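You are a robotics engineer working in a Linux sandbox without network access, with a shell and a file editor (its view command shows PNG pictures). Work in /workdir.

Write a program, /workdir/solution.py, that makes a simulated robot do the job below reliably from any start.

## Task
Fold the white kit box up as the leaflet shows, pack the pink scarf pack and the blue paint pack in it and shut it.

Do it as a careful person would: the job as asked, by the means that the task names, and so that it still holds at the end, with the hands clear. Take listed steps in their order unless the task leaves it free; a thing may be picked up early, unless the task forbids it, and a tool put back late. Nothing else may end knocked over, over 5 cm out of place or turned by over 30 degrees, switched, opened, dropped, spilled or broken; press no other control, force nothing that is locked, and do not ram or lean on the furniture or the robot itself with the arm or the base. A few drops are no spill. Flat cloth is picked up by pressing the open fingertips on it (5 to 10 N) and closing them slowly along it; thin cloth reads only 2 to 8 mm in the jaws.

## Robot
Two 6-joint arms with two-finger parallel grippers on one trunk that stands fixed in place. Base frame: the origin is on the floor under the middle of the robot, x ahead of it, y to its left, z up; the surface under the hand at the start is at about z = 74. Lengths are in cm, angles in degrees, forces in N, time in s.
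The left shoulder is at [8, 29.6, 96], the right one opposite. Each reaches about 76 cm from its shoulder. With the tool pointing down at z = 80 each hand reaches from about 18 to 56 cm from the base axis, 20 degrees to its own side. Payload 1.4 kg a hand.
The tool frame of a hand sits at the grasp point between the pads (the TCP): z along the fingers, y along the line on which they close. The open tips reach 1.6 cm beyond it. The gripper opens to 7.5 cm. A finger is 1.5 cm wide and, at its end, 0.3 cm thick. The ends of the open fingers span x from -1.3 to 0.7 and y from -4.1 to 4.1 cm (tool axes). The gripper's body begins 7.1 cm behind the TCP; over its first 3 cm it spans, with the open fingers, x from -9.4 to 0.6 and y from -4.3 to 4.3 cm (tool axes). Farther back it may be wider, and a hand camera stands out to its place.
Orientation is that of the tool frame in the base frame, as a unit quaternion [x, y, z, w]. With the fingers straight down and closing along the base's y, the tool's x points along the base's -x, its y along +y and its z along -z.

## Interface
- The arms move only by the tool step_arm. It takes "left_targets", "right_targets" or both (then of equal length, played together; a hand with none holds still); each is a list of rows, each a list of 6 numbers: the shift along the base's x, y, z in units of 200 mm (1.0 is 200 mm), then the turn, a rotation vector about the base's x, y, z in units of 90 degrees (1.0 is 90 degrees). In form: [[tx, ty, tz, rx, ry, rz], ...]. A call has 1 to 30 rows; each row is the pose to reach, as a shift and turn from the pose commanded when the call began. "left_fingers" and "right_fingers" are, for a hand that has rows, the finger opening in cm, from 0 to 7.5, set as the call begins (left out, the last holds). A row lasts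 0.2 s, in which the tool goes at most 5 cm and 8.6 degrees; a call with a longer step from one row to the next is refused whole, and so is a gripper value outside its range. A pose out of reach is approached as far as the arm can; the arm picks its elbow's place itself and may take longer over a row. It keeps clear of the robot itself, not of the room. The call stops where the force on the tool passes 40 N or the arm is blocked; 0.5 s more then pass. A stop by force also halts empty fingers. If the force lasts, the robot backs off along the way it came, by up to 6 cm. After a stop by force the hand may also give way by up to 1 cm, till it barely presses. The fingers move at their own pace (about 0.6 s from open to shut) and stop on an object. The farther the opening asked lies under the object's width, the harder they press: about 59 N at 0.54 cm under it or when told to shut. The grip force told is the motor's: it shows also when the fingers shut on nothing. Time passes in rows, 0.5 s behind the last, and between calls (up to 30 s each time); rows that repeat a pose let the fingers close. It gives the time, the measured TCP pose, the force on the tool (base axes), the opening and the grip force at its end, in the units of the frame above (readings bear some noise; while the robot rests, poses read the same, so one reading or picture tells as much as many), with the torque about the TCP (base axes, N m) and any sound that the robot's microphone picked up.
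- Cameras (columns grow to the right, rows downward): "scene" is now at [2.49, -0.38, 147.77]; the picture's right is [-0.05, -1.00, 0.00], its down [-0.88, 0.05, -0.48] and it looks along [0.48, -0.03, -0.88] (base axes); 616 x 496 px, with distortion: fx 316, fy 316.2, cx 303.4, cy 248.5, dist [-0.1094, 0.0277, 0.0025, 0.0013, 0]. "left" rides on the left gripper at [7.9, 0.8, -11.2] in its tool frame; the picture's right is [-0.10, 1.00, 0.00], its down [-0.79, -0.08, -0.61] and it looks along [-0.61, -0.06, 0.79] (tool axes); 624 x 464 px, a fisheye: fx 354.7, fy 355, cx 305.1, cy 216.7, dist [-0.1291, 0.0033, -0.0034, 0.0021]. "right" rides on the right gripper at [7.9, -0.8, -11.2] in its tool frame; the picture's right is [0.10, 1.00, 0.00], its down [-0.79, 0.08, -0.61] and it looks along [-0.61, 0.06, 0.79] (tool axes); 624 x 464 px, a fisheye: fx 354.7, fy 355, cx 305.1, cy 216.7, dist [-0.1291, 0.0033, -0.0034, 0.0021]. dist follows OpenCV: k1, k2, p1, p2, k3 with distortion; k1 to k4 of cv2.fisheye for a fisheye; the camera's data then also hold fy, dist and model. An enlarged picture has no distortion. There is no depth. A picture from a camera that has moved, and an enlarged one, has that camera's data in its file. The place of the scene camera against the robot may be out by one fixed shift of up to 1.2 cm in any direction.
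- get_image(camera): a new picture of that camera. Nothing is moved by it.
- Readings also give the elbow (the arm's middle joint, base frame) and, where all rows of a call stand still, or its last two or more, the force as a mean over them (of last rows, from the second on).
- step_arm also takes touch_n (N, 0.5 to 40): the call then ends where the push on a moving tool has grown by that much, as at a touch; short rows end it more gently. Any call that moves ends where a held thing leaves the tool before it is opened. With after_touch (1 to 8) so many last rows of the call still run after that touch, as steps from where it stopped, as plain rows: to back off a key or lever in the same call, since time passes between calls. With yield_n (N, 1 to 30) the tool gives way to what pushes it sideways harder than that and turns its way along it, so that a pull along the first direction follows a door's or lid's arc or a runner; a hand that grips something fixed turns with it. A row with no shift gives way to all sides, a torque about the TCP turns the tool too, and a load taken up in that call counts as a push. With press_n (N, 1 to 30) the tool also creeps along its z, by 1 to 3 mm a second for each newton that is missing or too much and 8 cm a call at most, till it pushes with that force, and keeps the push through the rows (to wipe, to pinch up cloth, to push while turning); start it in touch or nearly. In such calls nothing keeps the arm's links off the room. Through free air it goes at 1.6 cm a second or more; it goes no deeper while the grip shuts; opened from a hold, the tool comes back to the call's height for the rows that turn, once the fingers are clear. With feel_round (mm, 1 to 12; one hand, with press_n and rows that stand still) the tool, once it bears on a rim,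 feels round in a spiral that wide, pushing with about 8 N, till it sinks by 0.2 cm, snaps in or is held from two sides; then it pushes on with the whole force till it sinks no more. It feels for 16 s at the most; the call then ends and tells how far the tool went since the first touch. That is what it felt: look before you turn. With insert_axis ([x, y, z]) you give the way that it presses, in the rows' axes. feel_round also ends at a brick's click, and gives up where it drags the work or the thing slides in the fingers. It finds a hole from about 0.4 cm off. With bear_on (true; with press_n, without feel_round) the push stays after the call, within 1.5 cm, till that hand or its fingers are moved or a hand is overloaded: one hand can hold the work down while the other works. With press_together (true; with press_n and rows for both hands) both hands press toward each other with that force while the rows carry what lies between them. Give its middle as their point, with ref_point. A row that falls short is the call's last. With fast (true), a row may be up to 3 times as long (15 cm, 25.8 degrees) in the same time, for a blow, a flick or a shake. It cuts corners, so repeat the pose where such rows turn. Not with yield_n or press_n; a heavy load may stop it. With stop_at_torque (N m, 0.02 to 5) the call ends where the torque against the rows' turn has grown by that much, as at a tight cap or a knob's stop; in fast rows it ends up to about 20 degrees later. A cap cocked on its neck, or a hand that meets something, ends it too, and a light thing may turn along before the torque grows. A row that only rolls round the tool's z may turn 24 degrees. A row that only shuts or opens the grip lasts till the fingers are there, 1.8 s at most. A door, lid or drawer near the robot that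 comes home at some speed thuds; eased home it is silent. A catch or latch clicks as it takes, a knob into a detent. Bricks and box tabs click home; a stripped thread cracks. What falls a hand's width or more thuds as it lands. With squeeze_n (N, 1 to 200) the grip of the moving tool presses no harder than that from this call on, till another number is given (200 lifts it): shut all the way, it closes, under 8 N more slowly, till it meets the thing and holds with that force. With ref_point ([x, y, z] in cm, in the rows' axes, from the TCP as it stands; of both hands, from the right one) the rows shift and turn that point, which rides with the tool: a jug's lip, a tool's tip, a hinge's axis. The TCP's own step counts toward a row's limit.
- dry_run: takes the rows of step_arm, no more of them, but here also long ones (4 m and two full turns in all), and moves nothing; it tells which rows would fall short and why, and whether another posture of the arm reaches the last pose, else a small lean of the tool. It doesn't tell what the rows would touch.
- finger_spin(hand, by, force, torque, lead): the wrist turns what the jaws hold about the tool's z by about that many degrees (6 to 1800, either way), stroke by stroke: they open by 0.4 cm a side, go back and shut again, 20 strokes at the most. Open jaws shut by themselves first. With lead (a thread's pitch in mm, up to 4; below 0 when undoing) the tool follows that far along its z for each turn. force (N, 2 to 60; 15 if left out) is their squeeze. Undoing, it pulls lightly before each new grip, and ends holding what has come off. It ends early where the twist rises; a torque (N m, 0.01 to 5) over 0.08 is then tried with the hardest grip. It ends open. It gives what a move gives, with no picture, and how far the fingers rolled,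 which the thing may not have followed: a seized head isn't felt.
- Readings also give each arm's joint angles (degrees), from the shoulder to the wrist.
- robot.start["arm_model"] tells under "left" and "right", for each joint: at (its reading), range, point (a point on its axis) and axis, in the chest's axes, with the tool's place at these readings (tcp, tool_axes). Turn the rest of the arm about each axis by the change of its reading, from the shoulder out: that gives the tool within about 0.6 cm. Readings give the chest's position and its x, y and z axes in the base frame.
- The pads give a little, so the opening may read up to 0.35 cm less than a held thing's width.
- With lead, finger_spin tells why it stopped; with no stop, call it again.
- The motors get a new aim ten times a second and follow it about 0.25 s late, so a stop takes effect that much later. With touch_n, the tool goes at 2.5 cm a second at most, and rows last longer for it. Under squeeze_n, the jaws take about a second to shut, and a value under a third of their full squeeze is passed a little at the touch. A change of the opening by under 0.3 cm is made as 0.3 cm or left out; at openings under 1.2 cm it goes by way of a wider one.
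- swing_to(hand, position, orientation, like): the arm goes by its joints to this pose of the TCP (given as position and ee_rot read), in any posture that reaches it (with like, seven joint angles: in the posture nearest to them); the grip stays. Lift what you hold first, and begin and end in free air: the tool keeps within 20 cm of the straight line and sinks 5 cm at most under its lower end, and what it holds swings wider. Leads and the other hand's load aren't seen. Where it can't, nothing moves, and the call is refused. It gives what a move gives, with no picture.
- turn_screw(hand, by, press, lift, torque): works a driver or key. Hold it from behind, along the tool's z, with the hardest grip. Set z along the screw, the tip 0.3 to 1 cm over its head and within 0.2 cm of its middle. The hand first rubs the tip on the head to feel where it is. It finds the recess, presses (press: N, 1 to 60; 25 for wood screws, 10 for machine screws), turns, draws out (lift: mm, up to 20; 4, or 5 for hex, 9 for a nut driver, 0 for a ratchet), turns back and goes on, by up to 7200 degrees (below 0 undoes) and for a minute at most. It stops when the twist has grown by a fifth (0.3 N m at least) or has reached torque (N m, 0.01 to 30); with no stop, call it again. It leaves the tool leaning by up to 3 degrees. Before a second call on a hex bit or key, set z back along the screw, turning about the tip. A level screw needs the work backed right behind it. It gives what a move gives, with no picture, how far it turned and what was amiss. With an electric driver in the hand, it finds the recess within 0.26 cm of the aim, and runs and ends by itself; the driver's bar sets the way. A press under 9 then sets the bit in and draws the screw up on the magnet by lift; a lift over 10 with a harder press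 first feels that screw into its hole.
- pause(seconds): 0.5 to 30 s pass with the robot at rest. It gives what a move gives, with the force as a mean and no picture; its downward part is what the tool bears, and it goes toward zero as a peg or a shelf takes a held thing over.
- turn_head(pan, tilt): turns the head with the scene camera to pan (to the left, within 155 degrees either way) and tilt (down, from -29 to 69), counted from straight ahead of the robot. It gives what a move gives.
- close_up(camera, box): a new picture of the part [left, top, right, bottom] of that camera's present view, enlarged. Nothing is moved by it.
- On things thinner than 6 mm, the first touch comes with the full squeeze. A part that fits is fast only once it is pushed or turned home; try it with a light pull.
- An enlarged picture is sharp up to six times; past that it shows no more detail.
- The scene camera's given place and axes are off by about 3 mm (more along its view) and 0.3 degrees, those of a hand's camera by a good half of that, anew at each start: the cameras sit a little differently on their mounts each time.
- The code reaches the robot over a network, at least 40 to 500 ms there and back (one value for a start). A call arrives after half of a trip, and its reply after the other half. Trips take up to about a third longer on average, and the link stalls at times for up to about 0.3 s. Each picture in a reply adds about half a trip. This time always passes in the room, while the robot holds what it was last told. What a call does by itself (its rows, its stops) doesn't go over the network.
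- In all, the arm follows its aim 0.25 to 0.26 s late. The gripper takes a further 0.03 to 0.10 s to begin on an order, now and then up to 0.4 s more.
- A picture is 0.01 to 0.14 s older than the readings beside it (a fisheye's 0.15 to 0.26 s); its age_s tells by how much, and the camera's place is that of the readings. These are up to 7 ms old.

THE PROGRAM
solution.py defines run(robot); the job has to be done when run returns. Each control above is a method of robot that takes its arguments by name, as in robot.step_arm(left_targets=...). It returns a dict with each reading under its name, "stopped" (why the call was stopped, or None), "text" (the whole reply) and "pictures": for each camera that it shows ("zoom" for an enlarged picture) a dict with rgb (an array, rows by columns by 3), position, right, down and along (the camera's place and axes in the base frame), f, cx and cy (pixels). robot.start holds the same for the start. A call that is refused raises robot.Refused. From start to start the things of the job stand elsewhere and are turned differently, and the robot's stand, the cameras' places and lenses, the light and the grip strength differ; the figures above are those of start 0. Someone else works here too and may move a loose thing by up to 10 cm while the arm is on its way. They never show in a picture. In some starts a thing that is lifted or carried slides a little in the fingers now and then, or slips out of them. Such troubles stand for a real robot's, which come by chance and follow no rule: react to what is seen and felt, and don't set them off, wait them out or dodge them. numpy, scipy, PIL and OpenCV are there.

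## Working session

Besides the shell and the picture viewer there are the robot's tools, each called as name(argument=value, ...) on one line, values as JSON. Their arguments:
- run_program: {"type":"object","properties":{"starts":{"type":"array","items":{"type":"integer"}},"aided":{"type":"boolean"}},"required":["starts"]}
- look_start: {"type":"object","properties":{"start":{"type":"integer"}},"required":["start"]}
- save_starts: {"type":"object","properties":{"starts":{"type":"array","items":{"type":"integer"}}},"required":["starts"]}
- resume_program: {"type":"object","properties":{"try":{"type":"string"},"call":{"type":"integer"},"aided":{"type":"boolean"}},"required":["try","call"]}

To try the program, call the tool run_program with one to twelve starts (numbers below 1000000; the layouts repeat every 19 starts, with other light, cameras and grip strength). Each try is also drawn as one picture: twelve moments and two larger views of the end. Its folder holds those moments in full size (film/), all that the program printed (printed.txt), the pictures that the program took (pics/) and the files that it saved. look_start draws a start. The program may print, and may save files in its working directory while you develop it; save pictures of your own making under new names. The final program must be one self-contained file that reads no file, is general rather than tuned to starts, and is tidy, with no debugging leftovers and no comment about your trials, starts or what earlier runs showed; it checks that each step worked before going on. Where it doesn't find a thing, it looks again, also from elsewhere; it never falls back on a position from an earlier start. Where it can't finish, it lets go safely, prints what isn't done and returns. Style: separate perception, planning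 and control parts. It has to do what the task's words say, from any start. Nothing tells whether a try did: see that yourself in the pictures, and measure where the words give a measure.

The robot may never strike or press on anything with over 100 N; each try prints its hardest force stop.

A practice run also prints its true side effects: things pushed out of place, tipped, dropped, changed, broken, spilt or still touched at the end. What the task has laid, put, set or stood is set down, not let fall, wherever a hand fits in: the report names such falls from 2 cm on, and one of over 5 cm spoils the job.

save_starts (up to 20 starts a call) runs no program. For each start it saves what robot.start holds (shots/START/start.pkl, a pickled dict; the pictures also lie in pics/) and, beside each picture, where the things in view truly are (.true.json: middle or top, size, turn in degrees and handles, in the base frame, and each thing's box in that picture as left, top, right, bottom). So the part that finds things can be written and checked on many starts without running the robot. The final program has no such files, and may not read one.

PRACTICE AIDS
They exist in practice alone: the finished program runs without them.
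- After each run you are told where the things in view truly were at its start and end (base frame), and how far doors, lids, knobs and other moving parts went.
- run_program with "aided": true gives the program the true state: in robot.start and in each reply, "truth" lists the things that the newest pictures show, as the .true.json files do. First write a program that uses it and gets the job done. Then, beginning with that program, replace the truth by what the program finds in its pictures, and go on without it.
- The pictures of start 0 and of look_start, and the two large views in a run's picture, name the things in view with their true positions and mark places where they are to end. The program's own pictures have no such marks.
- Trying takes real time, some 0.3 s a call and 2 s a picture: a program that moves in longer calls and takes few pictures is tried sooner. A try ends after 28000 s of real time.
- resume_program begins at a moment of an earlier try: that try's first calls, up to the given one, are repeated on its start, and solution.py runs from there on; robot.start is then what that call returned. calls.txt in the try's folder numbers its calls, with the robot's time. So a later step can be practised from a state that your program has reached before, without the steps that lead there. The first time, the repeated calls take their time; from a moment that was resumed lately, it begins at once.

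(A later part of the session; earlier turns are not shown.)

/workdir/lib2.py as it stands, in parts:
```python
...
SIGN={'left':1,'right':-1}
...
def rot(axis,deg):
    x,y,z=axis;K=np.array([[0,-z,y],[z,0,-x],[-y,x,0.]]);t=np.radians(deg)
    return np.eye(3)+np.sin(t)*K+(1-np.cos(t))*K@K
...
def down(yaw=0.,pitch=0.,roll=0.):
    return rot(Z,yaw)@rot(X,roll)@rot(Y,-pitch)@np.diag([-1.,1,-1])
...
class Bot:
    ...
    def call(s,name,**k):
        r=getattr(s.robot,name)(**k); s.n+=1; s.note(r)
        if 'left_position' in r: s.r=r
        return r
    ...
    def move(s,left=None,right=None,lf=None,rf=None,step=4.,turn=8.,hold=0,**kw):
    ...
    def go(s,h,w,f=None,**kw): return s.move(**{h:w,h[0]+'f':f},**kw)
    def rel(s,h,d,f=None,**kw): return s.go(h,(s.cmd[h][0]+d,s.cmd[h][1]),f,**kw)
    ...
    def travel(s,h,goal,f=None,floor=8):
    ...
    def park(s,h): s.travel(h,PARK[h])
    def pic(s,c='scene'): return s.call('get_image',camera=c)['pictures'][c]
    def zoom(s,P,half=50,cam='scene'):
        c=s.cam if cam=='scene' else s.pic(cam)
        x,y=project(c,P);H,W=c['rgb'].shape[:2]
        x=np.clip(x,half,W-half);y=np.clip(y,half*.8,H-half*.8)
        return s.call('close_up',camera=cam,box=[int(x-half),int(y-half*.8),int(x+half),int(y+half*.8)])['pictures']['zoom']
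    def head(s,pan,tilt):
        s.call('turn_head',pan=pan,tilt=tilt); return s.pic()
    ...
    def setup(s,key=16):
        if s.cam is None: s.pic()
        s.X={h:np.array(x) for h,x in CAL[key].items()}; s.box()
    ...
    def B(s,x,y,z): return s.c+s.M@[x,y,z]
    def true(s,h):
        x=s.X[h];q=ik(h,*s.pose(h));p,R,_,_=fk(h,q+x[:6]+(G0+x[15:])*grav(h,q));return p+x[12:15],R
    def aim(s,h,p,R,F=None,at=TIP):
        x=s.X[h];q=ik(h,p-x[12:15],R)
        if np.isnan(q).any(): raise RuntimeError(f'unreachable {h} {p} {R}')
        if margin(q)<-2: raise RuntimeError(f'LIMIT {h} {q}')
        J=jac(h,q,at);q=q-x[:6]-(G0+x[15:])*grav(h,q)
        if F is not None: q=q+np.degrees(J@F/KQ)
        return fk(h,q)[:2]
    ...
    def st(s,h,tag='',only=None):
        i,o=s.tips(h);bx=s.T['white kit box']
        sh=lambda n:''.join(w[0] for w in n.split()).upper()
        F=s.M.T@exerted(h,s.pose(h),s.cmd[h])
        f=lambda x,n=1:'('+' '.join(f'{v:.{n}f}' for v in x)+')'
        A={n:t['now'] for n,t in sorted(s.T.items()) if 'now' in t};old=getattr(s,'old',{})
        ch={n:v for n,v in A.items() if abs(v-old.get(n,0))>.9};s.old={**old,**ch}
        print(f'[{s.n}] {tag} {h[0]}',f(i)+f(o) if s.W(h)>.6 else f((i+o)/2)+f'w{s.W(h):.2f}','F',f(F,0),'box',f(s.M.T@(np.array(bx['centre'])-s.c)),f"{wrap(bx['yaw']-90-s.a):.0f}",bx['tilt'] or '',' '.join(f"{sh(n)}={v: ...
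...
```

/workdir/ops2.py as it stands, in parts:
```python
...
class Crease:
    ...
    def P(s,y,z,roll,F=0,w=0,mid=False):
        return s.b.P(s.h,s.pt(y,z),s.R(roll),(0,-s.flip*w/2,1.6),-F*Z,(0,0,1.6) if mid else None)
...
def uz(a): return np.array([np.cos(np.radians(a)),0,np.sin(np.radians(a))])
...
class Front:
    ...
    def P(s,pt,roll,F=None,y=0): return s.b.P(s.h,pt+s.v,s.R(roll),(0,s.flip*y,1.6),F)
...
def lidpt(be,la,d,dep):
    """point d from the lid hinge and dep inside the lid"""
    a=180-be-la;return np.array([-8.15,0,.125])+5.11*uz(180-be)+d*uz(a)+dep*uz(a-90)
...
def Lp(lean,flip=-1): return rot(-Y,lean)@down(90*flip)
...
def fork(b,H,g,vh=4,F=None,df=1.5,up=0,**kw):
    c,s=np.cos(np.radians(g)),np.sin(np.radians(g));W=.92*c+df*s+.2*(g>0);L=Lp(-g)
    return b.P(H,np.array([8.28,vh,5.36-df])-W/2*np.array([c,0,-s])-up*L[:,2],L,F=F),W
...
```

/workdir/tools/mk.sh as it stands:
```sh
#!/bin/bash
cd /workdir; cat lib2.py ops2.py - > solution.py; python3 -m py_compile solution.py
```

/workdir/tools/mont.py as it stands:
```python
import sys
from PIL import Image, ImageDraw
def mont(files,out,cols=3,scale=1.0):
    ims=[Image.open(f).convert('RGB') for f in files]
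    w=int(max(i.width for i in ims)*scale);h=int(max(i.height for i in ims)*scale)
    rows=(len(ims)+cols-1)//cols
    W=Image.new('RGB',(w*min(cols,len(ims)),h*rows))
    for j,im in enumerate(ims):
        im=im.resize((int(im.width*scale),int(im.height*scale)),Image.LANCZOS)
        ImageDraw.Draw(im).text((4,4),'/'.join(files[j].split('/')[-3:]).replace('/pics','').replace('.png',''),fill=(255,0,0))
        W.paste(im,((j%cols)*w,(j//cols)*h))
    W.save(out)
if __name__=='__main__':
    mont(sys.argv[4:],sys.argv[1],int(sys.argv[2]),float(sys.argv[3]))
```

```bash
cd /workdir; tools/mk.sh <<'E'
def exp(b,P='right',H='left',vp=-3):
    b.setup(16); b.pic(); b.c=np.array([42.3,5.5,74]);b.a=60.6;b.M=rot(Z,b.a)
    b.cmd[H]=fork(b,H,0,df=2,F=-6*Z)[0]
    be,la=12.5,0
    def hook(be,la,lean,gap=0,up=0,ins=3.2):
        L=Lp(lean);z=L[:,2];return b.P(P,lidpt(be,la,15.4,-.1)+vp*Y+(ins-up)*z-(.7+gap)*np.cross(z,Y),L)
    def tip(be,la,d=11,R=0,N=0): return b.P(P,lidpt(be,la,d,-.35)+vp*Y,Lp(28),F=R*uz(180-be-la)+N*uz(90-be-la))
    b.go(P,[hook(be,la,12,2,10),hook(be,la,12,2)],0,step=2.5);b.go(P,hook(be,la,20),step=1);b.st(P,'hook')
    b.go(P,[hook(be+(44-be)*k,la+(14-la)*k,20+8*k,ins=3.2+k) for k in (.25,.5,.75,1)],step=1.5);b.pic();b.st(P,'ramp')
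    b.go(P,[tip(*x,R=.5,N=1) for x in ((52,18),(60,22),(68,24))],step=1.5);b.pic();b.st(P,'up')
    b.go(P,[tip(*x,R=0,N=1.5) for x in [(78,26),(88,28),(90,30)]],step=1.5);b.pic();b.st(P,'over');print('MARK',b.n)
    b.go(H,fork(b,H,0,df=2)[0],1.5,hold=2);b.go(H,[fork(b,H,g)[0] for g in (0,15,30)],fork(b,H,30)[1],step=1.5,turn=5);b.st(H,'fork')
    for path in ([(90,40),(90,50)],[(90,62)]):
        b.go(P,[tip(*x,R=0,N=2) for x in path],step=1.5);b.pic();b.st(P,str(path[-1]))
    print('MARK',b.n);b.zoom(b.B(4,0,6),70)
    for la,g in ((66,15),(69,0)):
        w,W=fork(b,H,g,df=1.2);b.move(**{P:tip(90,la,R=0,N=2),H:w,H[0]+'f':W if g else 0},step=1,turn=4,squeeze_n=30,hold=3);b.pic();b.st(P,'tuck');b.st(H,'tuck')
    b.go(P,tip(90,78,N=5),step=1);b.pic();b.st(P,'in');print('MARK',b.n)
    b.go(H,fork(b,H,0,df=1.2)[0],1.3,hold=2);b.move(**{P:tip(90,84,N=5),H:fork(b,H,-0,df=1.2,up=2)[0]},step=.5);b.pic();b.st(P,'out')
    b.go(H,fork(b,H,15,up=8)[0]);b.go(P,tip(90,90,N=12),step=1);b.pic();b.st(P,'shut')
    b.go(P,tip(90,90),step=1);b.rel(P,8*Z);b.park(P);b.park(H);b.pic();b.st(P,'end')
E
```

```text
(no output)
```

resume_program(try="058_start16", call=474, aided=true)

```text
start 16: the program ran to its end; ended at 1049 s after 33 calls; force stops 0; side effects: none; picture: runs/059_start16/film.png
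truly, at the start (base frame, cm): white kit box middle [40.0, -0.3, 74.1], turned 141.0 degrees; pink scarf pack middle [65.1, -1.8, 75.0], turned 87.0 degrees; white kit box inside top [39.9, -0.4, 74.3], turned 141.0 degrees; blue paint pack middle [65.9, 16.3, 74.9], turned -165.0 degrees; white kit box back wall middle [33.3, -8.7, 74.1], turned to -0.0 degrees (shut 90.0, open 0.0); white kit box right front ear middle [38.0, 15.1, 74.1], turned to -0.0 degrees (shut 90.0, open 0.0); white kit box lid middle [26.9, -16.6, 74.1], turned to 0.0 degrees (shut 90.0, open 0.0); white kit box right back ear middle [24.6, -1.6, 74.1], turned to 0.0 degrees (shut 90.0, open 0.0); white kit box right side middle [31.2, 6.7, 74.1], turned to 0.0 degrees (shut 90.0, open 0.0); white kit box left back ear middle [42.0, -15.7, 74.1], turned to 0.0 degrees (shut 90.0, open 0.0); white kit box right lid wing middle [18.7, -10.5, 74.1], turned to 0.0 degrees (shut 90.0, open 0.0); white kit box left lid wing middle [34.6, -23.3, 74.1], turned to 0.0 degrees (shut 90.0, open 0.0); white kit box front wall middle [46.7, 8.0, 74.1], turned to -0.0 degrees (shut 90.0, open 0.0); white kit box wall top middle [48.5, 10.3, 74.1], turned to -0.0 degrees (shut 90.0, open 0.0); white kit box inner wall middle [50.3, 12.5, 74.1], turned to -0.0 degrees (shut 90.0, open 0.0); white kit box lid flap middle [20.8, -24.2, 74.1], turned to 0.0 degrees (shut 90.0, open 0.0)
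truly, at the end (base frame, cm): white kit box middle [43.0, 6.6, 74.1], turned 153.0 degrees; pink scarf pack middle [42.8, 6.5, 75.3], turned 151.0 degrees; white kit box inside top [42.9, 6.4, 74.3], turned 153.0 degrees; blue paint pack middle [45.2, 10.4, 75.2], turned 151.0 degrees; kit box leaflet middle [49.0, -30.0, 87.3], turned -132.0 degrees; white kit box lid flap middle [46.0, 12.6, 86.8], turned to 31.6 degrees (shut 90.0, open 0.0); white kit box right lid wing middle [35.2, 9.6, 81.5], turned to 87.7 degrees (shut 90.0, open 0.0); white kit box right side middle [35.2, 10.5, 76.7], turned to 89.7 degrees (shut 90.0, open 0.0); white kit box wall top middle [46.5, 13.6, 79.2], turned to 93.7 degrees (shut 90.0, open 0.0); white kit box front wall middle [46.6, 13.9, 76.7], turned to 89.5 degrees (shut 90.0, open 0.0); white kit box inner wall middle [46.3, 13.3, 76.7], turned to 85.5 degrees (shut 90.0, open 0.0); white kit box lid middle [42.1, 4.7, 83.0], turned to 66.3 degrees (shut 90.0, open 0.0); white kit box right back ear middle [34.3, 2.2, 76.7], turned to 89.2 degrees (shut 90.0, open 0.0); white kit box back wall middle [39.2, -1.0, 76.7], turned to 83.8 degrees (shut 90.0, open 0.0); white kit box left back ear middle [44.7, -3.0, 76.7], turned to 89.2 degrees (shut 90.0, open 0.0); white kit box left lid wing middle [50.0, 2.2, 81.5], turned to 87.9 degrees (shut 90.0, open 0.0)
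truly, parts that move: white kit box back wall turns from 90 (shut) to 0 (open) degrees: -0 at the start, -0.2 to 90.5 on the way, 83.8 at the end; white kit box right front ear turns from 90 (shut) to 0 (open) degrees: -0 at the start, -0 to 90 on the way, 89.6 at the end; white kit box lid turns from 90 (shut) to 0 (open) degrees: 0 at the start, -0.3 to 91.3 on the way, 66.3 at the end; white kit box right back ear turns from 90 (shut) to 0 (open) degrees: 0 at the start, 0 to 91.9 on the way, 89.2 at the end; white kit box right side turns from 90 (shut) to 0 (open) degrees: 0 at the start, 0 to 89.7 on the way, 89.7 at the end; white kit box left back ear turns from 90 (shut) to 0 (open) degrees: 0 at the start, 0 to 90.1 on the way, 89.2 at the end; white kit box right lid wing turns from 90 (shut) to 0 (open) degrees: 0 at the start, 0 to 87.9 on the way, 87.7 at the end; white kit box left lid wing turns from 90 (shut) to 0 (open) degrees: 0 at the start, 0 to 88 on the way, 87.9 at the end
[3] hook r (-28.1 -3.1 1.2)w0.00 F (1 1 -0) box (-0.2 -0.0 0.2) 0  BW=14 FW=90 IW=87 LBE=89 LLW=86 LS=90 LF=79 RBE=92 RFE=90 RLW=87 RS=90 WT=94
[5] ramp r (-19.2 -2.9 12.6)w0.00 F (1 1 -0) box (-0.2 -0.0 0.2) 0  BW=47 L=11 LF=69
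[7] up r (-9.9 -3.0 16.3)w0.00 F (1 0 0) box (-0.2 -0.0 0.2) 0 1 BW=78
[9] over r (-3.1 -3.0 15.1)w0.00 F (2 0 -1) box (-0.2 -0.0 0.2) 0  BW=90 L=27
MARK 9
[11] fork l (7.0 4.1 4.9)(8.5 4.2 4.0) F (-1 -0 -1) box (0.4 -0.0 0.2) 1  L=25 WT=92
[13] (90, 50) r (0.1 -2.9 12.8)w0.00 F (1 0 -2) box (0.4 -0.0 0.1) 1  LLW=87 L=45
[15] (90, 62) r (1.3 -2.9 11.5)w0.00 F (2 0 -4) box (0.4 -0.0 0.1) 1  LLW=88 L=54 LF=63
MARK 15
[18] tuck r (1.6 -3.0 11.0)w0.00 F (3 0 -5) box (0.9 -0.1 0.1) 2  BW=86 L=60 LF=92
[18] tuck l (7.7 4.1 4.3)(9.0 4.1 4.0) F (-1 0 -0) box (0.9 -0.1 0.1) 2  
[20] tuck r (1.7 -2.9 10.3)w0.00 F (3 0 -4) box (0.9 -0.1 0.2) 2  BW=84 IW=86 L=67 LF=112 RLW=88 WT=95
[20] tuck l (8.0 4.1 4.2)(8.8 4.1 4.2) F (0 -0 0) box (0.9 -0.1 0.2) 2  
[22] in r (1.7 -2.9 10.1)w0.00 F (8 1 -12) box (0.9 -0.0 0.1) 2  
MARK 22
[25] out r (1.9 -2.9 10.0)w0.00 F (10 1 -15) box (1.1 -0.1 0.2) 2  LF=120 WT=94
[28] shut r (2.3 -2.9 5.1)w0.00 F (1 1 -10) box (1.3 -0.1 0.1) 2  BW=87 L=91 LF=5
[33] end r (-44.7 -9.1 22.6)w0.00 F (-0 0 -1) box (1.3 -0.1 0.1) 2  BW=84 L=66 LF=32 RBE=89
```

```bash
cd /workdir; ls runs/059_start16/pics | grep png; python3 tools/mont.py /tmp/m.png 3 0.8 runs/059_start16/pics/*zoom.png runs/059_start16/film/*.png 2>&1 | tail -1; ls runs/059_start16/film
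```

```text
542_scene.png
543_scene.png
547_scene.png
549_scene.png
551_scene.png
555_scene.png
557_scene.png
558_zoom.png
560_scene.png
562_scene.png
564_scene.png
567_scene.png
570_scene.png
575_scene.png
00_988s.png
01_1010s.png
02_1016s.png
03_1018s.png
04_1021s.png
05_1026s.png
06_1029s.png
07_1031s.png
08_1032s.png
09_1035s.png
10_1048s.png
11_1049s.png
```

View /workdir/runs/059_start16/film.png

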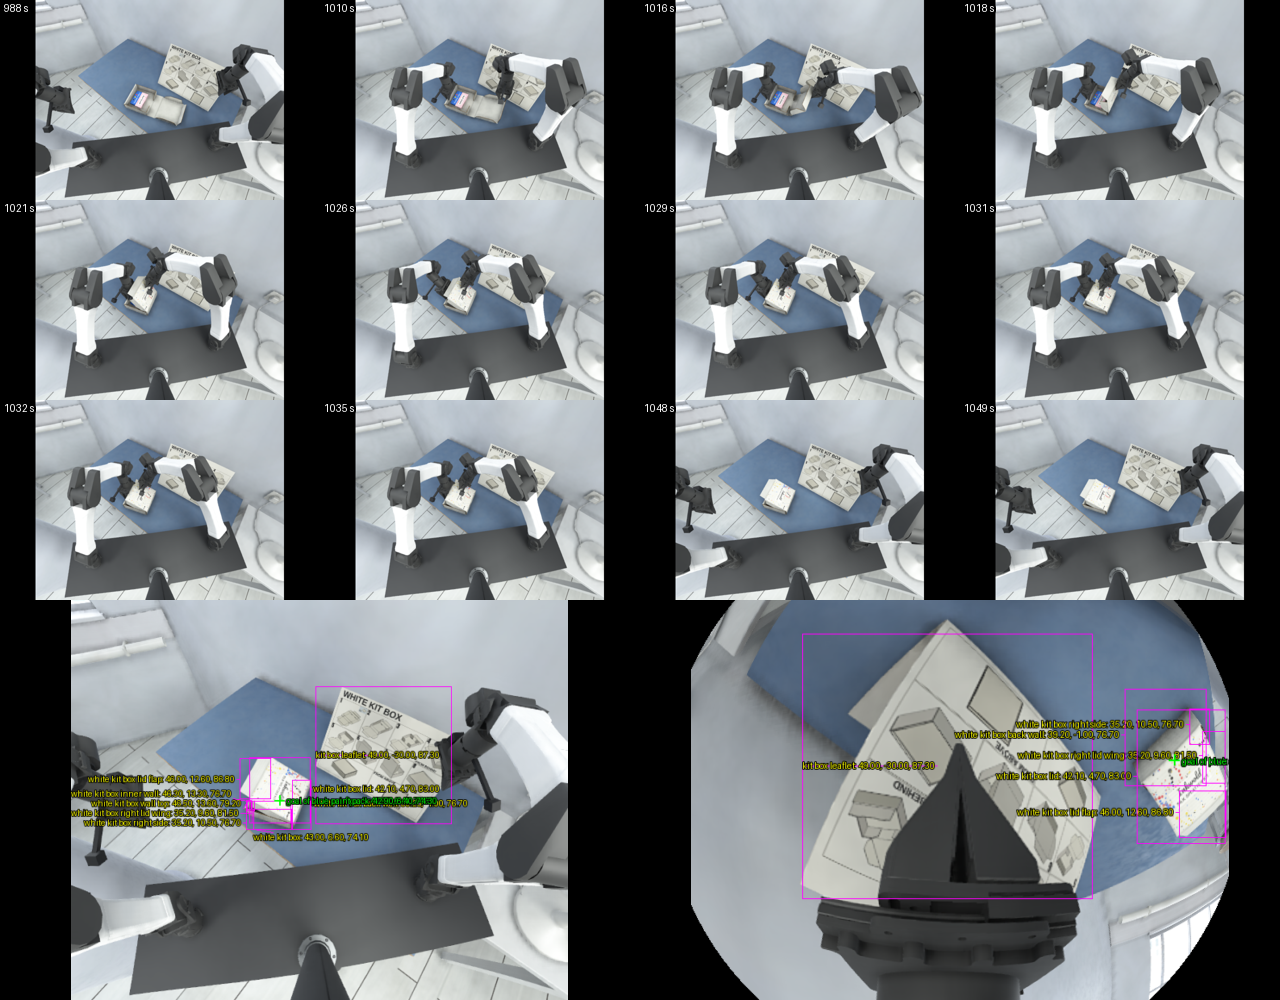

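```bash
cd /workdir; tools/mk.sh <<'E'
def exp(b,P='right',H='left',vp=-3):
    b.setup(16); b.pic(); b.c=np.array([42.3,5.5,74]);b.a=60.6;b.M=rot(Z,b.a)
    b.cmd[H]=fork(b,H,0,df=2,F=-6*Z)[0]
    def tip(be,la,d=11,R=0,N=0): return b.P(P,lidpt(be,la,d,-.35)+vp*Y,Lp(28),F=R*uz(180-be-la)+N*uz(90-be-la))
    b.cmd[P]=tip(90,30,N=1.5)
    b.go(H,fork(b,H,0,df=2)[0],1.5,hold=2);b.go(H,[fork(b,H,g,F=-X)[0] for g in (0,15,30)],fork(b,H,30)[1],step=1.5,turn=5);b.st(H,'fork')
    b.go(P,[tip(*x,R=0,N=2) for x in [(90,40),(90,50),(90,64)]],step=1.5);b.pic();b.st(P,'64')
    w,W=fork(b,H,17,df=1.2,F=-3*X);b.move(**{P:tip(90,68,R=0,N=2),H:w,H[0]+'f':W},step=1,turn=4,hold=1);b.pic();b.st(P,'tuck');b.st(H,'tuck')
    for la in (74,80):
        b.go(P,tip(90,la,N=4),step=1);b.pic();b.st(P,'in')
    print('MARK',b.n)
    b.move(**{P:tip(90,84,N=5),H:fork(b,H,17,df=1.2,up=2.5)[0]},step=.5);b.pic();b.st(P,'out')
    b.go(H,fork(b,H,17,up=8)[0]);b.go(P,tip(90,90,N=12),step=1);b.pic();b.st(P,'shut')
    b.go(P,tip(90,90),step=1);b.rel(P,8*Z);b.park(P);b.park(H);b.pic();b.st(P,'end');b.call('pause',seconds=30);b.pic();b.st(P,'end');b.zoom(b.B(0,0,4),50)
E
```

```text
(no output)
```

resume_program(try="059_start16", call=483, aided=true)

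```text
start 16: the program ran to its end; ended at 1076 s after 24 calls; force stops 0; side effects: none; picture: runs/060_start16/film.png
truly, at the start (base frame, cm): white kit box middle [40.0, -0.3, 74.1], turned 141.0 degrees; pink scarf pack middle [65.1, -1.8, 75.0], turned 87.0 degrees; white kit box inside top [39.9, -0.4, 74.3], turned 141.0 degrees; blue paint pack middle [65.9, 16.3, 74.9], turned -165.0 degrees; white kit box back wall middle [33.3, -8.7, 74.1], turned to -0.0 degrees (shut 90.0, open 0.0); white kit box right front ear middle [38.0, 15.1, 74.1], turned to -0.0 degrees (shut 90.0, open 0.0); white kit box lid middle [26.9, -16.6, 74.1], turned to 0.0 degrees (shut 90.0, open 0.0); white kit box right back ear middle [24.6, -1.6, 74.1], turned to 0.0 degrees (shut 90.0, open 0.0); white kit box right side middle [31.2, 6.7, 74.1], turned to 0.0 degrees (shut 90.0, open 0.0); white kit box left back ear middle [42.0, -15.7, 74.1], turned to 0.0 degrees (shut 90.0, open 0.0); white kit box right lid wing middle [18.7, -10.5, 74.1], turned to 0.0 degrees (shut 90.0, open 0.0); white kit box left lid wing middle [34.6, -23.3, 74.1], turned to 0.0 degrees (shut 90.0, open 0.0); white kit box front wall middle [46.7, 8.0, 74.1], turned to -0.0 degrees (shut 90.0, open 0.0); white kit box wall top middle [48.5, 10.3, 74.1], turned to -0.0 degrees (shut 90.0, open 0.0); white kit box inner wall middle [50.3, 12.5, 74.1], turned to -0.0 degrees (shut 90.0, open 0.0); white kit box lid flap middle [20.8, -24.2, 74.1], turned to 0.0 degrees (shut 90.0, open 0.0)
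truly, at the end (base frame, cm): white kit box middle [42.2, 5.3, 74.1], turned 155.0 degrees; pink scarf pack middle [41.9, 4.9, 75.3], turned 154.0 degrees; white kit box inside top [42.1, 5.1, 74.3], turned 155.0 degrees; blue paint pack middle [44.1, 8.9, 75.2], turned 154.0 degrees; kit box leaflet middle [49.0, -30.0, 87.3], turned -132.0 degrees; white kit box right front ear middle [40.3, 14.8, 76.7], turned to 89.6 degrees (shut 90.0, open 0.0); white kit box wall top middle [45.5, 12.4, 79.2], turned to 92.1 degrees (shut 90.0, open 0.0); white kit box right side middle [34.4, 9.0, 76.7], turned to 89.7 degrees (shut 90.0, open 0.0); white kit box right lid wing middle [34.5, 8.4, 76.9], turned to 88.0 degrees (shut 90.0, open 0.0); white kit box front wall middle [45.7, 12.7, 76.7], turned to 89.4 degrees (shut 90.0, open 0.0); white kit box inner wall middle [45.4, 12.0, 76.7], turned to 87.1 degrees (shut 90.0, open 0.0); white kit box lid flap middle [45.2, 11.6, 76.5], turned to 85.6 degrees (shut 90.0, open 0.0); white kit box lid middle [41.9, 4.7, 78.9], turned to 94.2 degrees (shut 90.0, open 0.0); white kit box back wall middle [38.7, -2.2, 76.7], turned to 88.2 degrees (shut 90.0, open 0.0); white kit box left back ear middle [44.1, -4.3, 76.7], turned to 89.5 degrees (shut 90.0, open 0.0); white kit box right back ear middle [33.6, 0.7, 76.7], turned to 90.1 degrees (shut 90.0, open 0.0)
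truly, parts that move: white kit box back wall turns from 90 (shut) to 0 (open) degrees: -0 at the start, -0 to 90.5 on the way, 88.2 at the end; white kit box right front ear turns from 90 (shut) to 0 (open) degrees: -0 at the start, -0 to 89.6 on the way, 89.6 at the end; white kit box lid turns from 90 (shut) to 0 (open) degrees: 0 at the start, -0.3 to 94.3 on the way, 94.2 at the end; white kit box right back ear turns from 90 (shut) to 0 (open) degrees: 0 at the start, 0 to 91.9 on the way, 90.1 at the end; white kit box right side turns from 90 (shut) to 0 (open) degrees: 0 at the start, 0 to 89.7 on the way, 89.7 at the end; white kit box left back ear turns from 90 (shut) to 0 (open) degrees: 0 at the start, 0 to 90.1 on the way, 89.5 at the end; white kit box right lid wing turns from 90 (shut) to 0 (open) degrees: 0 at the start, 0 to 88 on the way, 88 at the end; white kit box left lid wing turns from 90 (shut) to 0 (open) degrees: 0 at the start, 0 to 88 on the way, 88 at the end
[3] fork l (6.7 4.2 4.8)(8.3 4.2 3.9) F (-1 -0 0) box (0.2 0.0 0.2) 1  BW=90 FW=90 IW=87 LBE=90 LFE=90 LLW=86 L=25 LF=69 RFE=90 RLW=87 RS=90 WT=92
[5] 64 r (1.3 -2.9 11.4)w0.00 F (3 0 -5) box (0.3 -0.1 0.1) 1  LLW=88 LS=90 L=55 LF=59
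[7] tuck r (1.0 -2.9 11.6)w0.00 F (8 0 -9) box (0.4 -0.0 0.1) 2  LF=81
[7] tuck l (7.1 4.3 4.4)(8.4 4.4 4.0) F (-2 0 -1) box (0.4 -0.0 0.1) 2  
[9] in r (1.0 -2.9 11.5)w0.00 F (11 1 -14) box (0.4 -0.0 0.1) 2  
[11] in r (2.0 -2.8 6.9)w0.00 F (1 -0 -3) box (-0.2 -0.0 0.1) 4  L=80 LF=103 RLW=88
MARK 11
[13] out r (1.9 -2.8 5.5)w0.00 F (0 0 -2) box (-0.2 -0.0 0.1) 4  BW=87 L=91 LF=88
[16] shut r (1.4 -2.8 4.5)w0.00 F (1 1 -10) box (-0.2 -0.0 0.1) 4  L=94 LF=86
[21] end r (-44.9 -9.0 22.5)w0.00 F (-0 0 -1) box (-0.2 -0.0 0.1) 4  RBE=90
[23] end r (-44.9 -9.0 22.5)w0.00 F (-0 0 -1) box (-0.2 -0.0 0.1) 4
```

```bash
cd /workdir/tools; cat fit0.py cal1.py | cut -c1-260; ls; cd ..; grep -l "" runs/*/pics/*right.png 2>/dev/null | cut -d/ -f2 | uniq -c
```

```text
import sys; sys.path.insert(0,'/workdir')
from lib0 import *
import cv2
from scipy import ndimage as ndi
from scipy.optimize import least_squares
from PIL import Image
HALF=[(18.76,0),(18.76,2.93),(19.06,3.12),(19.06,6.18),(18.76,6.37),(18.76,7.99),(13.28,8.32),(13.28,8.8),(13.8,8.88),(13.8,12.45),(11.84,13.45),(7.85,13.45),(7.85,13.63),(-7.83,13.63),(-7.83,13.45),(-11.6,13.45),(-13.57,12.48),(-13.57,8.9),(-13.26,8.6),(-13.2
OUT=np.array(HALF+[(x,-y) for x,y in HALF[::-1][1:-1]])
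def samples(step=.4):
    P=[];N=[];I=[]
    for i,(a,b) in enumerate(zip(OUT,np.roll(OUT,-1,0))):
        L=np.linalg.norm(b-a)
        if L<1: continue
        t=(b-a)/L
        for s in np.arange(.3,L-.29,step): P.append(a+s*t);N.append([t[1],-t[0]]);I.append(i)
    return np.c_[P,np.full(len(P),.25)],np.c_[N,np.zeros(len(P))],np.array(I)
SP,SN,SI=samples()
def moved(cam,x):
    R=Rot.from_rotvec(x[3:]).as_matrix();c=dict(cam)
    c['position']=np.array(cam['position'])+x[:3]
    for k in('right','down','along'): c[k]=R@np.array(cam[k])
    return c
def samp(im,xy): return ndi.map_coordinates(im,[xy[...,1],xy[...,0]],order=1,mode='constant',cval=0)
def fit(cam,P,N):
    rgb=cam['rgb'].astype(float);s=rgb.sum(2)+1
    blue=(rgb[...,2]-rgb[...,0])/s
    tab=(blue>.09)&(s>120); card=(blue<.06)&(s>380)
    sc=ndi.gaussian_filter(tab*1.,2),ndi.gaussian_filter(card*1.,2)
    ok=(P-cam['position'])@cam['along']>3;P=P[ok];N=N[ok]
    best=None
    for rx in np.arange(-7,7.1,1.):
        for ry in np.arange(-7,7.1,1.):
            for rz in (-4,-2,0,2,4):
                r=np.radians(rx*cam['right']+ry*cam['down']+rz*cam['along'])
                c=moved(cam,np.r_[0,0,0,r])
                v=(samp(sc[0],project(c,P[::2]+.6*N[::2]))*samp(sc[1],project(c,P[::2]-.6*N[::2]))).sum()
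                if best is None or v>best[0]: best=v,np.r_[0,0,0,r]
    x=best[1];red=ndi.gaussian_filter(rgb[...,0],.7)
    for rng in [18,12,8,4,3]:
        c=moved(cam,x);p=project(c,P);t=project(c,P+.05*np.cross(Z,N))-p;n=np.c_[t[:,1],-t[:,0]];n/=np.linalg.norm(n,axis=1)[:,None]
        n*=np.sign(((project(c,P+.05*N)-p)*n).sum(1))[:,None]
        ds=np.arange(-rng,rng+.1,.25);L=p[:,None]+ds[None,:,None]*n[:,None]
        g=samp(red,L-n[:,None])-samp(red,L+n[:,None])
        g*=(samp(sc[0],L+7*n[:,None])>.5)*(samp(sc[1],L-5*n[:,None])>.5)
        k=g.argmax(1);good=(g.max(1)>25)&(k>0)&(k<len(ds)-1)
        q=p+ds[k][:,None]*n
        f=lambda x:np.r_[((project(moved(cam,x),P[good])-q[good])*n[good]).sum(1),x[:3]/3,x[3:]*5]
        r=least_squares(f,x,loss='soft_l1',f_scale=.7);x=r.x
    cov=np.linalg.inv(r.jac.T@r.jac)
    return x,good.sum(),np.median(np.abs(r.fun[:-6])),cov,(P[good],q[good],n[good],SI[ok][good])
if __name__=='__main__':
  for run in sys.argv[1:]:
    data,T=pickle.load(open(f'runs/{run}/data.pkl','rb'))
    c=np.r_[T['white kit box']['centre'][:2],74.];d=np.array(T['inner wall']['centre'])-T['lid']['centre'];a=np.degrees(np.arctan2(d[1],d[0]))
    M=rot(Z,a);P=c+SP@M.T;N=SN@M.T
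    res=[];ims=[]
    for h,pic,r,cmd in data:
        x,n,e,cov,obs=fit(pic,P,N)
        p=np.array(r[h+'_position']);R=Rot.from_quat(r[h+'_ee_rot']).as_matrix()
        dR=Rot.from_rotvec(x[3:]).as_matrix();pt=pic['position']+x[:3]+dR@(p-pic['position'])
        res.append((h,p,R,pt,dR@R,n,e,cov,cmd,obs,{k:v for k,v in pic.items() if k!='rgb'},x))
        im=pic['rgb'].copy()
        for u,v in project(moved(pic,x),P):
            if 0<u<624 and 0<v<464: cv2.circle(im,(int(u),int(v)),1,(255,0,0))
        ims.append(im)
        if len(res)%4==0: print(h,'dp',pt-p,'dR',np.degrees(x[3:]),n,round(e,2))
    pickle.dump((res,c,a),open(f'runs/{run}/fit.pkl','wb'))
    Image.fromarray(np.vstack([np.hstack(ims[i:i+16:4]) for i in (0,24)])).resize((1872,696)).save('/tmp/a.png')
import sys; sys.path.insert(0,'/workdir')
from lib0 import *
from scipy.optimize import least_squares
def grav(h,q):
    p,R,P,A=fk(h,q)
    pts=[(P[1]+P[2])/2,(P[2]+P[3])/2,(P[3]+P[4])/2,P[4]+R@[0,0,6]];ms=[1.5,1.,.45,.9]
    tau=np.zeros(6)
    for j in range(1,6):
        for k,(x,m) in enumerate(zip(pts,ms)):
            if k>=min(j-1,3): tau[j]+=A[j]@np.cross((x-P[j])/100,-9.81*m*Z)
    return tau
G0=np.array([0,.05,.15,.35,1.2,0])
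for run in sys.argv[1:]:
  res,c,a=pickle.load(open(f'runs/{run}/fit.pkl','rb'))
  print(run,c,a)
  for h in ['right','left']:
    D=[r for r in res if r[0]==h and np.sqrt(np.diag(r[7])[:3].sum())<.35]
    Q=[ik(h,r[1],r[2]) for r in D];G=[grav(h,q) for q in Q]
    def pred(x,i):
        p,R,_,_=fk(h,Q[i]+x[:6]+(G0+x[15:21])*G[i])
        p=p+R@x[6:9];R=R@Rot.from_rotvec(np.radians(x[9:12])).as_matrix()
        return p+x[12:15],R
    def f(x):
        o=[]
        for i,r in enumerate(D):
            p,R=pred(x,i);o.append(np.r_[p-r[3],np.degrees(Rot.from_matrix(R@r[4].T).as_rotvec())/3]/.08)
        return np.r_[np.ravel(o),x[:6]/2,x[6:9]/.15,x[9:12]/.2,x[12:15]/.1,x[15:]/[.01,.05,.07,.2,.4,.01]]
    s=least_squares(f,np.zeros(21));e=s.fun[:6*len(D)].reshape(-1,6)*.08
    print(h,np.sqrt((e**2).mean(0))*[1,1,1,3,3,3]); print([round(float(x),3) for x in s.x])
arms1.py
arms2.py
body0.py
body1.py
cal0.py
cal1.py
col0.py
fit0.py
geo.py
kin.py
map0.py
mk.sh
mont.py
packs0.py
parked.py
top.py
      1 002_start13
      1 003_start13
      1 004_start13
      1 005_start13
      1 006_start13
      1 007_start13
      1 008_start13
      1 009_start13
      1 010_start13
      1 011_start13
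      1 012_start13
      2 013_start13
     23 014_start13
     23 014_start16
      4 015_start13
      2 016_start13
      1 017_start13
      1 018_start13
      1 022_start13
      1 022_start16
      1 024_start16
      1 026_start16
      1 038_start16
      1 052_start16
```

```bash
cd /workdir; tools/mk.sh <<'E'
def exp(b):
    b.setup(16)
    for h in SIGN: b.park(h)
    cam=b.head(-8,62);c=np.array(cam['position'])
    for k,(R,f) in enumerate(((down(0,0),0),(down(0,55),0),(down(0,55),4),(down(90,0,0),0))):
        p=np.array([42,-12,88.])
        if k==3: R=down(0,55)@rot(Z,70)
        try: b.travel('right',b.aim('right',p,R),f)
        except Exception as e: print(e);continue
        z=b.zoom(p-4*R[:,2],52);print(k,b.n,b.true('right'))
E
```

```text
(no output)
```

run_program(starts=[16], aided=true)

```text
start 16: the program ran to its end; ended at 15 s after 12 calls; force stops 0; side effects: none; picture: runs/061_start16/film.png
truly, at the start (base frame, cm): white kit box middle [40.0, -0.3, 74.1], turned 141.0 degrees; pink scarf pack middle [65.1, -1.8, 75.0], turned 87.0 degrees; white kit box inside top [39.9, -0.4, 74.3], turned 141.0 degrees; blue paint pack middle [65.9, 16.3, 74.9], turned -165.0 degrees; white kit box back wall middle [33.3, -8.7, 74.1], turned to -0.0 degrees (shut 90.0, open 0.0); white kit box right front ear middle [38.0, 15.1, 74.1], turned to -0.0 degrees (shut 90.0, open 0.0); white kit box lid middle [26.9, -16.6, 74.1], turned to 0.0 degrees (shut 90.0, open 0.0); white kit box right back ear middle [24.6, -1.6, 74.1], turned to 0.0 degrees (shut 90.0, open 0.0); white kit box right side middle [31.2, 6.7, 74.1], turned to 0.0 degrees (shut 90.0, open 0.0); white kit box left back ear middle [42.0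, -15.7, 74.1], turned to 0.0 degrees (shut 90.0, open 0.0); white kit box right lid wing middle [18.7, -10.5, 74.1], turned to 0.0 degrees (shut 90.0, open 0.0); white kit box left lid wing middle [34.6, -23.3, 74.1], turned to 0.0 degrees (shut 90.0, open 0.0); white kit box front wall middle [46.7, 8.0, 74.1], turned to -0.0 degrees (shut 90.0, open 0.0); white kit box wall top middle [48.5, 10.3, 74.1], turned to -0.0 degrees (shut 90.0, open 0.0); white kit box inner wall middle [50.3, 12.5, 74.1], turned to -0.0 degrees (shut 90.0, open 0.0); white kit box lid flap middle [20.8, -24.2, 74.1], turned to 0.0 degrees (shut 90.0, open 0.0)
truly, at the end (base frame, cm): white kit box middle [40.0, -0.3, 74.1], turned 141.0 degrees; pink scarf pack middle [65.1, -1.8, 75.0], turned 87.0 degrees; white kit box inside top [39.9, -0.4, 74.3], turned 141.0 degrees; blue paint pack middle [65.9, 16.3, 74.9], turned -165.0 degrees; white kit box left back ear middle [42.0, -15.7, 74.1], turned to 0.0 degrees (shut 90.0, open 0.0); white kit box left side middle [48.7, -7.3, 74.1], turned to 0.0 degrees (shut 90.0, open 0.0); white kit box back wall middle [33.3, -8.7, 74.1], turned to -0.0 degrees (shut 90.0, open 0.0); white kit box left lid wing middle [34.6, -23.3, 74.1], turned to 0.0 degrees (shut 90.0, open 0.0); kit box leaflet middle [49.0, -30.0, 87.3], turned -132.0 degrees; white kit box lid middle [26.9, -16.6, 74.1], turned to 0.0 degrees (shut 90.0, open 0.0); white kit box left front ear middle [55.4, 1.0, 74.1], turned to -0.0 degrees (shut 90.0, open 0.0); white kit box right back ear middle [24.6, -1.6, 74.1], turned to 0.0 degrees (shut 90.0, open 0.0); white kit box front wall middle [46.7, 8.0, 74.1], turned to -0.0 degrees (shut 90.0, open 0.0); white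 kit box right side middle [31.2, 6.7, 74.1], turned to 0.0 degrees (shut 90.0, open 0.0); white kit box right lid wing middle [18.7, -10.5, 74.1], turned to 0.0 degrees (shut 90.0, open 0.0); white kit box wall top middle [48.5, 10.3, 74.1], turned to -0.0 degrees (shut 90.0, open 0.0)
truly, parts that move: white kit box back wall turns from 90 (shut) to 0 (open) degrees: -0 at the start, -0 to -0 on the way, -0 at the end; white kit box right front ear turns from 90 (shut) to 0 (open) degrees: -0 at the start, -0 to -0 on the way, -0 at the end; white kit box lid turns from 90 (shut) to 0 (open) degrees: 0 at the start, 0 to 0 on the way, 0 at the end; white kit box right back ear turns from 90 (shut) to 0 (open) degrees: 0 at the start, 0 to 0 on the way, 0 at the end; white kit box right side turns from 90 (shut) to 0 (open) degrees: 0 at the start, 0 to 0 on the way, 0 at the end; white kit box left back ear turns from 90 (shut) to 0 (open) degrees: 0 at the start, 0 to 0 on the way, 0 at the end; white kit box right lid wing turns from 90 (shut) to 0 (open) degrees: 0 at the start, 0 to 0 on the way, 0 at the end; white kit box left lid wing turns from 90 (shut) to 0 (open) degrees: 0 at the start, 0 to 0 on the way, 0 at the end
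0 6 (array([ 41.97, -12.03,  87.97]), array([[-1., -0.,  0.],
       [-0.,  1.,  0.],
       [-0.,  0., -1.]]))
1 8 (array([ 41.98, -12.07,  87.91]), array([[-0.58,  0.  ,  0.82],
       [ 0.  ,  1.  , -0.  ],
       [-0.82, -0.  , -0.58]]))
2 10 (array([ 41.98, -12.1 ,  87.85]), array([[-0.58,  0.  ,  0.82],
       [-0.  ,  1.  , -0.  ],
       [-0.82, -0.  , -0.58]]))
3 12 (array([ 41.96, -11.9 ,  88.01]), array([[-0.2 ,  0.54,  0.82],
       [ 0.94,  0.35,  0.  ],
       [-0.28,  0.77, -0.58]]))
```

```bash
cd /workdir; python3 tools/mont.py /tmp/m.png 2 1 runs/061_start16/pics/*zoom.png; python3 - <<'E'
import pickle,numpy as np,glob
for k in range(19):
    s=pickle.load(open(f'shots/{k}/start.pkl','rb'))
    import json
    t=[json.load(open(f)) for f in glob.glob(f'shots/{k}/pics/*scene.true.json')][0]
    t=t if isinstance(t,list) else t.get('things',t)
    b=[x for x in t if x['name']=='white kit box'][0]
    print(k,b['centre'],b['yaw']-90,s['head pan, tilt'],np.round(s['left_position']),np.round(s['right_position']),s['chest position'],s['pictures']['scene']['rgb'].shape,round(s['pictures']['scene']['f']))
E
```

```text
0 [36.8, -5.8, 74.1] 29.0 [-3.0, 61.2] [36. 24. 95.] [27. -5. 95.] [0.01, 0.01, 95.99] (496, 616, 3) 316
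1 [34.0, -1.7, 74.1] 62.0 [-13.9, 55.7] [32. 53. 95.] [ 31. -13.  98.] [0.01, 0.01, 96.0] (496, 616, 3) 294
2 [30.8, -15.2, 74.1] 50.0 [6.2, 55.0] [28. 44. 99.] [ 33. -22.  95.] [0.01, 0.01, 96.0] (496, 616, 3) 270
3 [37.0, -15.9, 74.1] 27.0 [-21.9, 66.6] [36. 48. 95.] [ 32. -24.  95.] [0.01, 0.01, 96.0] (496, 616, 3) 316
4 [38.9, -5.9, 74.1] 19.0 [2.9, 60.2] [34. 20. 95.] [ 31. -12.  95.] [0.03, -0.01, 96.01] (496, 616, 3) 311
5 [29.2, -6.3, 74.1] 63.0 [9.4, 65.6] [32. 53. 95.] [ 30. -15.  98.] [-0.01, 0.01, 96.01] (496, 616, 3) 276
6 [32.1, -19.9, 74.1] 21.0 [-19.9, 62.8] [37. 46. 95.] [ 33. -22.  99.] [0.01, -0.03, 96.01] (496, 616, 3) 268
7 [36.0, -9.8, 74.1] 22.0 [1.2, 62.4] [32. 52. 95.] [ 30. -14.  99.] [0.01, -0.01, 96.0] (496, 616, 3) 314
8 [32.1, 0.0, 74.1] 58.0 [12.1, 63.9] [31. 25. 95.] [27. -3. 95.] [-0.0, -0.0, 96.0] (496, 616, 3) 345
9 [29.9, -9.0, 74.1] 36.0 [5.1, 65.0] [28. 44. 99.] [ 33. -21.  95.] [0.01, -0.01, 96.0] (496, 616, 3) 262
10 [31.9, -9.0, 74.1] 42.0 [-1.3, 61.6] [32. 11. 95.] [ 30. -14. 100.] [0.01, -0.01, 96.0] (496, 616, 3) 271
11 [34.6, -14.5, 74.1] 40.0 [-11.5, 63.8] [36. 48. 95.] [ 28. -17. 101.] [-0.01, 0.0, 95.99] (496, 616, 3) 308
12 [34.9, -14.7, 74.1] 55.0 [-5.8, 60.3] [34. 50. 95.] [ 30. -15.  97.] [-0.0, -0.01, 96.0] (496, 616, 3) 327
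13 [43.2, -8.0, 74.1] 45.0 [2.0, 57.6] [34. 20. 95.] [ 31. -13.  95.] [0.0, -0.02, 95.99] (496, 616, 3) 351
14 [33.3, -6.2, 74.1] 44.0 [8.0, 62.2] [35. 18. 95.] [ 29. -16. 102.] [-0.0, -0.01, 96.01] (496, 616, 3) 336
15 [33.1, -10.5, 74.1] 59.0 [-4.1, 62.5] [ 27.  45. 100.] [ 38. -22.  95.] [0.01, -0.01, 96.0] (496, 616, 3) 290
16 [40.0, -0.3, 74.1] 51.0 [-0.4, 59.6] [35. 17. 95.] [ 32. -11.  95.] [-0.01, -0.01, 96.0] (496, 616, 3) 294
17 [40.6, -11.1, 74.1] 44.0 [1.5, 54.4] [33. 53. 95.] [ 31. -13.  98.] [0.01, -0.01, 95.98] (496, 616, 3) 294
18 [36.9, -14.7, 74.1] 27.0 [-11.1, 63.1] [28. 44. 99.] [ 28. -18. 102.] [-0.02, -0.0, 96.0] (496, 616, 3) 320
```

View /tmp/m.png

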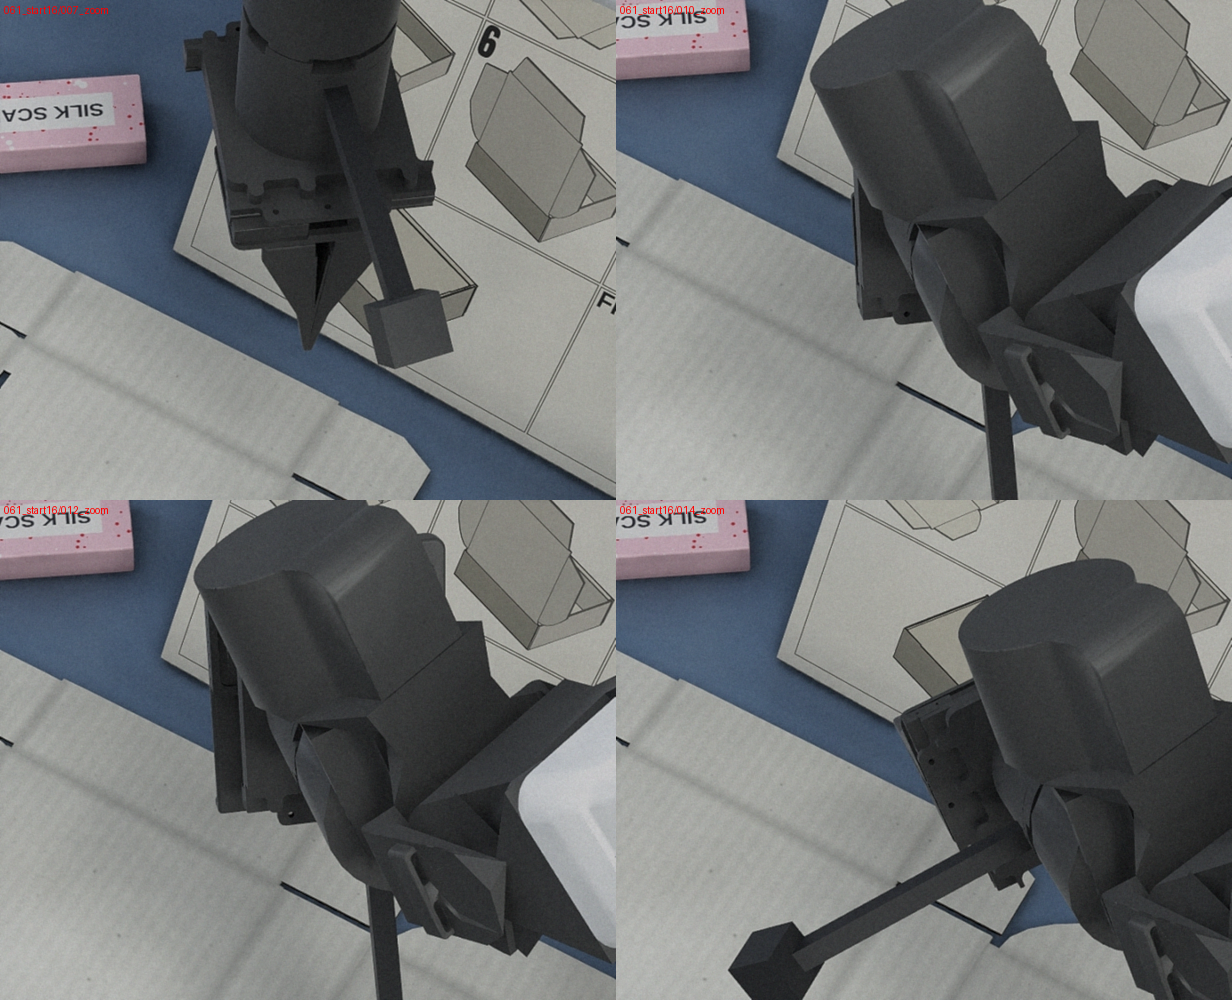

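```bash
cd /workdir; ls shots/0/pics runs/060_start16/pics | head -20; python3 tools/mont.py /tmp/m.png 3 0.8 shots/{1,3,5,8,13,17}/pics/*scene.png; python3 - <<'E'
import json,glob
t=json.load(open(glob.glob('/workdir/shots/13/pics/*scene.true.json')[0]))
for x in (t if isinstance(t,list) else t['things']):
    if 'box ' not in x['name'] or 'leaf' in x['name'] or x['name'].endswith('lid'): print(x)
E
```

```text
runs/060_start16/pics:
553_scene.json
553_scene.png
554_scene.json
554_scene.png
558_scene.json
558_scene.png
560_scene.json
560_scene.png
562_scene.json
562_scene.png
564_scene.json
564_scene.png
566_scene.json
566_scene.png
569_scene.json
569_scene.png
574_scene.json
574_scene.png
576_scene.json
{'name': 'white kit box', 'centre': [43.2, -8.0, 74.1], 'size': [17.3, 16.3, 0.3], 'yaw': 135.0, 'tilt': 0, 'foot_top_z': [74.0, 74.3], 'box': [292, 235, 392, 322]}
{'name': 'pink scarf pack', 'centre': [57.3, 15.2, 75.0], 'size': [11.5, 4.8, 2.0], 'yaw': 109.0, 'tilt': 0, 'foot_top_z': [74.0, 76.0], 'box': [231, 209, 276, 238]}
{'name': 'blue paint pack', 'centre': [69.4, 18.1, 74.9], 'size': [11.0, 4.0, 1.8], 'yaw': 127.0, 'tilt': 0, 'foot_top_z': [74.0, 75.8], 'box': [226, 174, 268, 203]}
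{'name': 'white kit box lid', 'centre': [28.5, -22.9, 74.1], 'moves': 'turns', 'axis': [-0.71, 0.7, 0.0], 'pivot': [33.9, -17.4, 74.1], 'now': 0.0, 'shut_open': [90.0, 0.0], 'box': [360, 293, 461, 383]}
```

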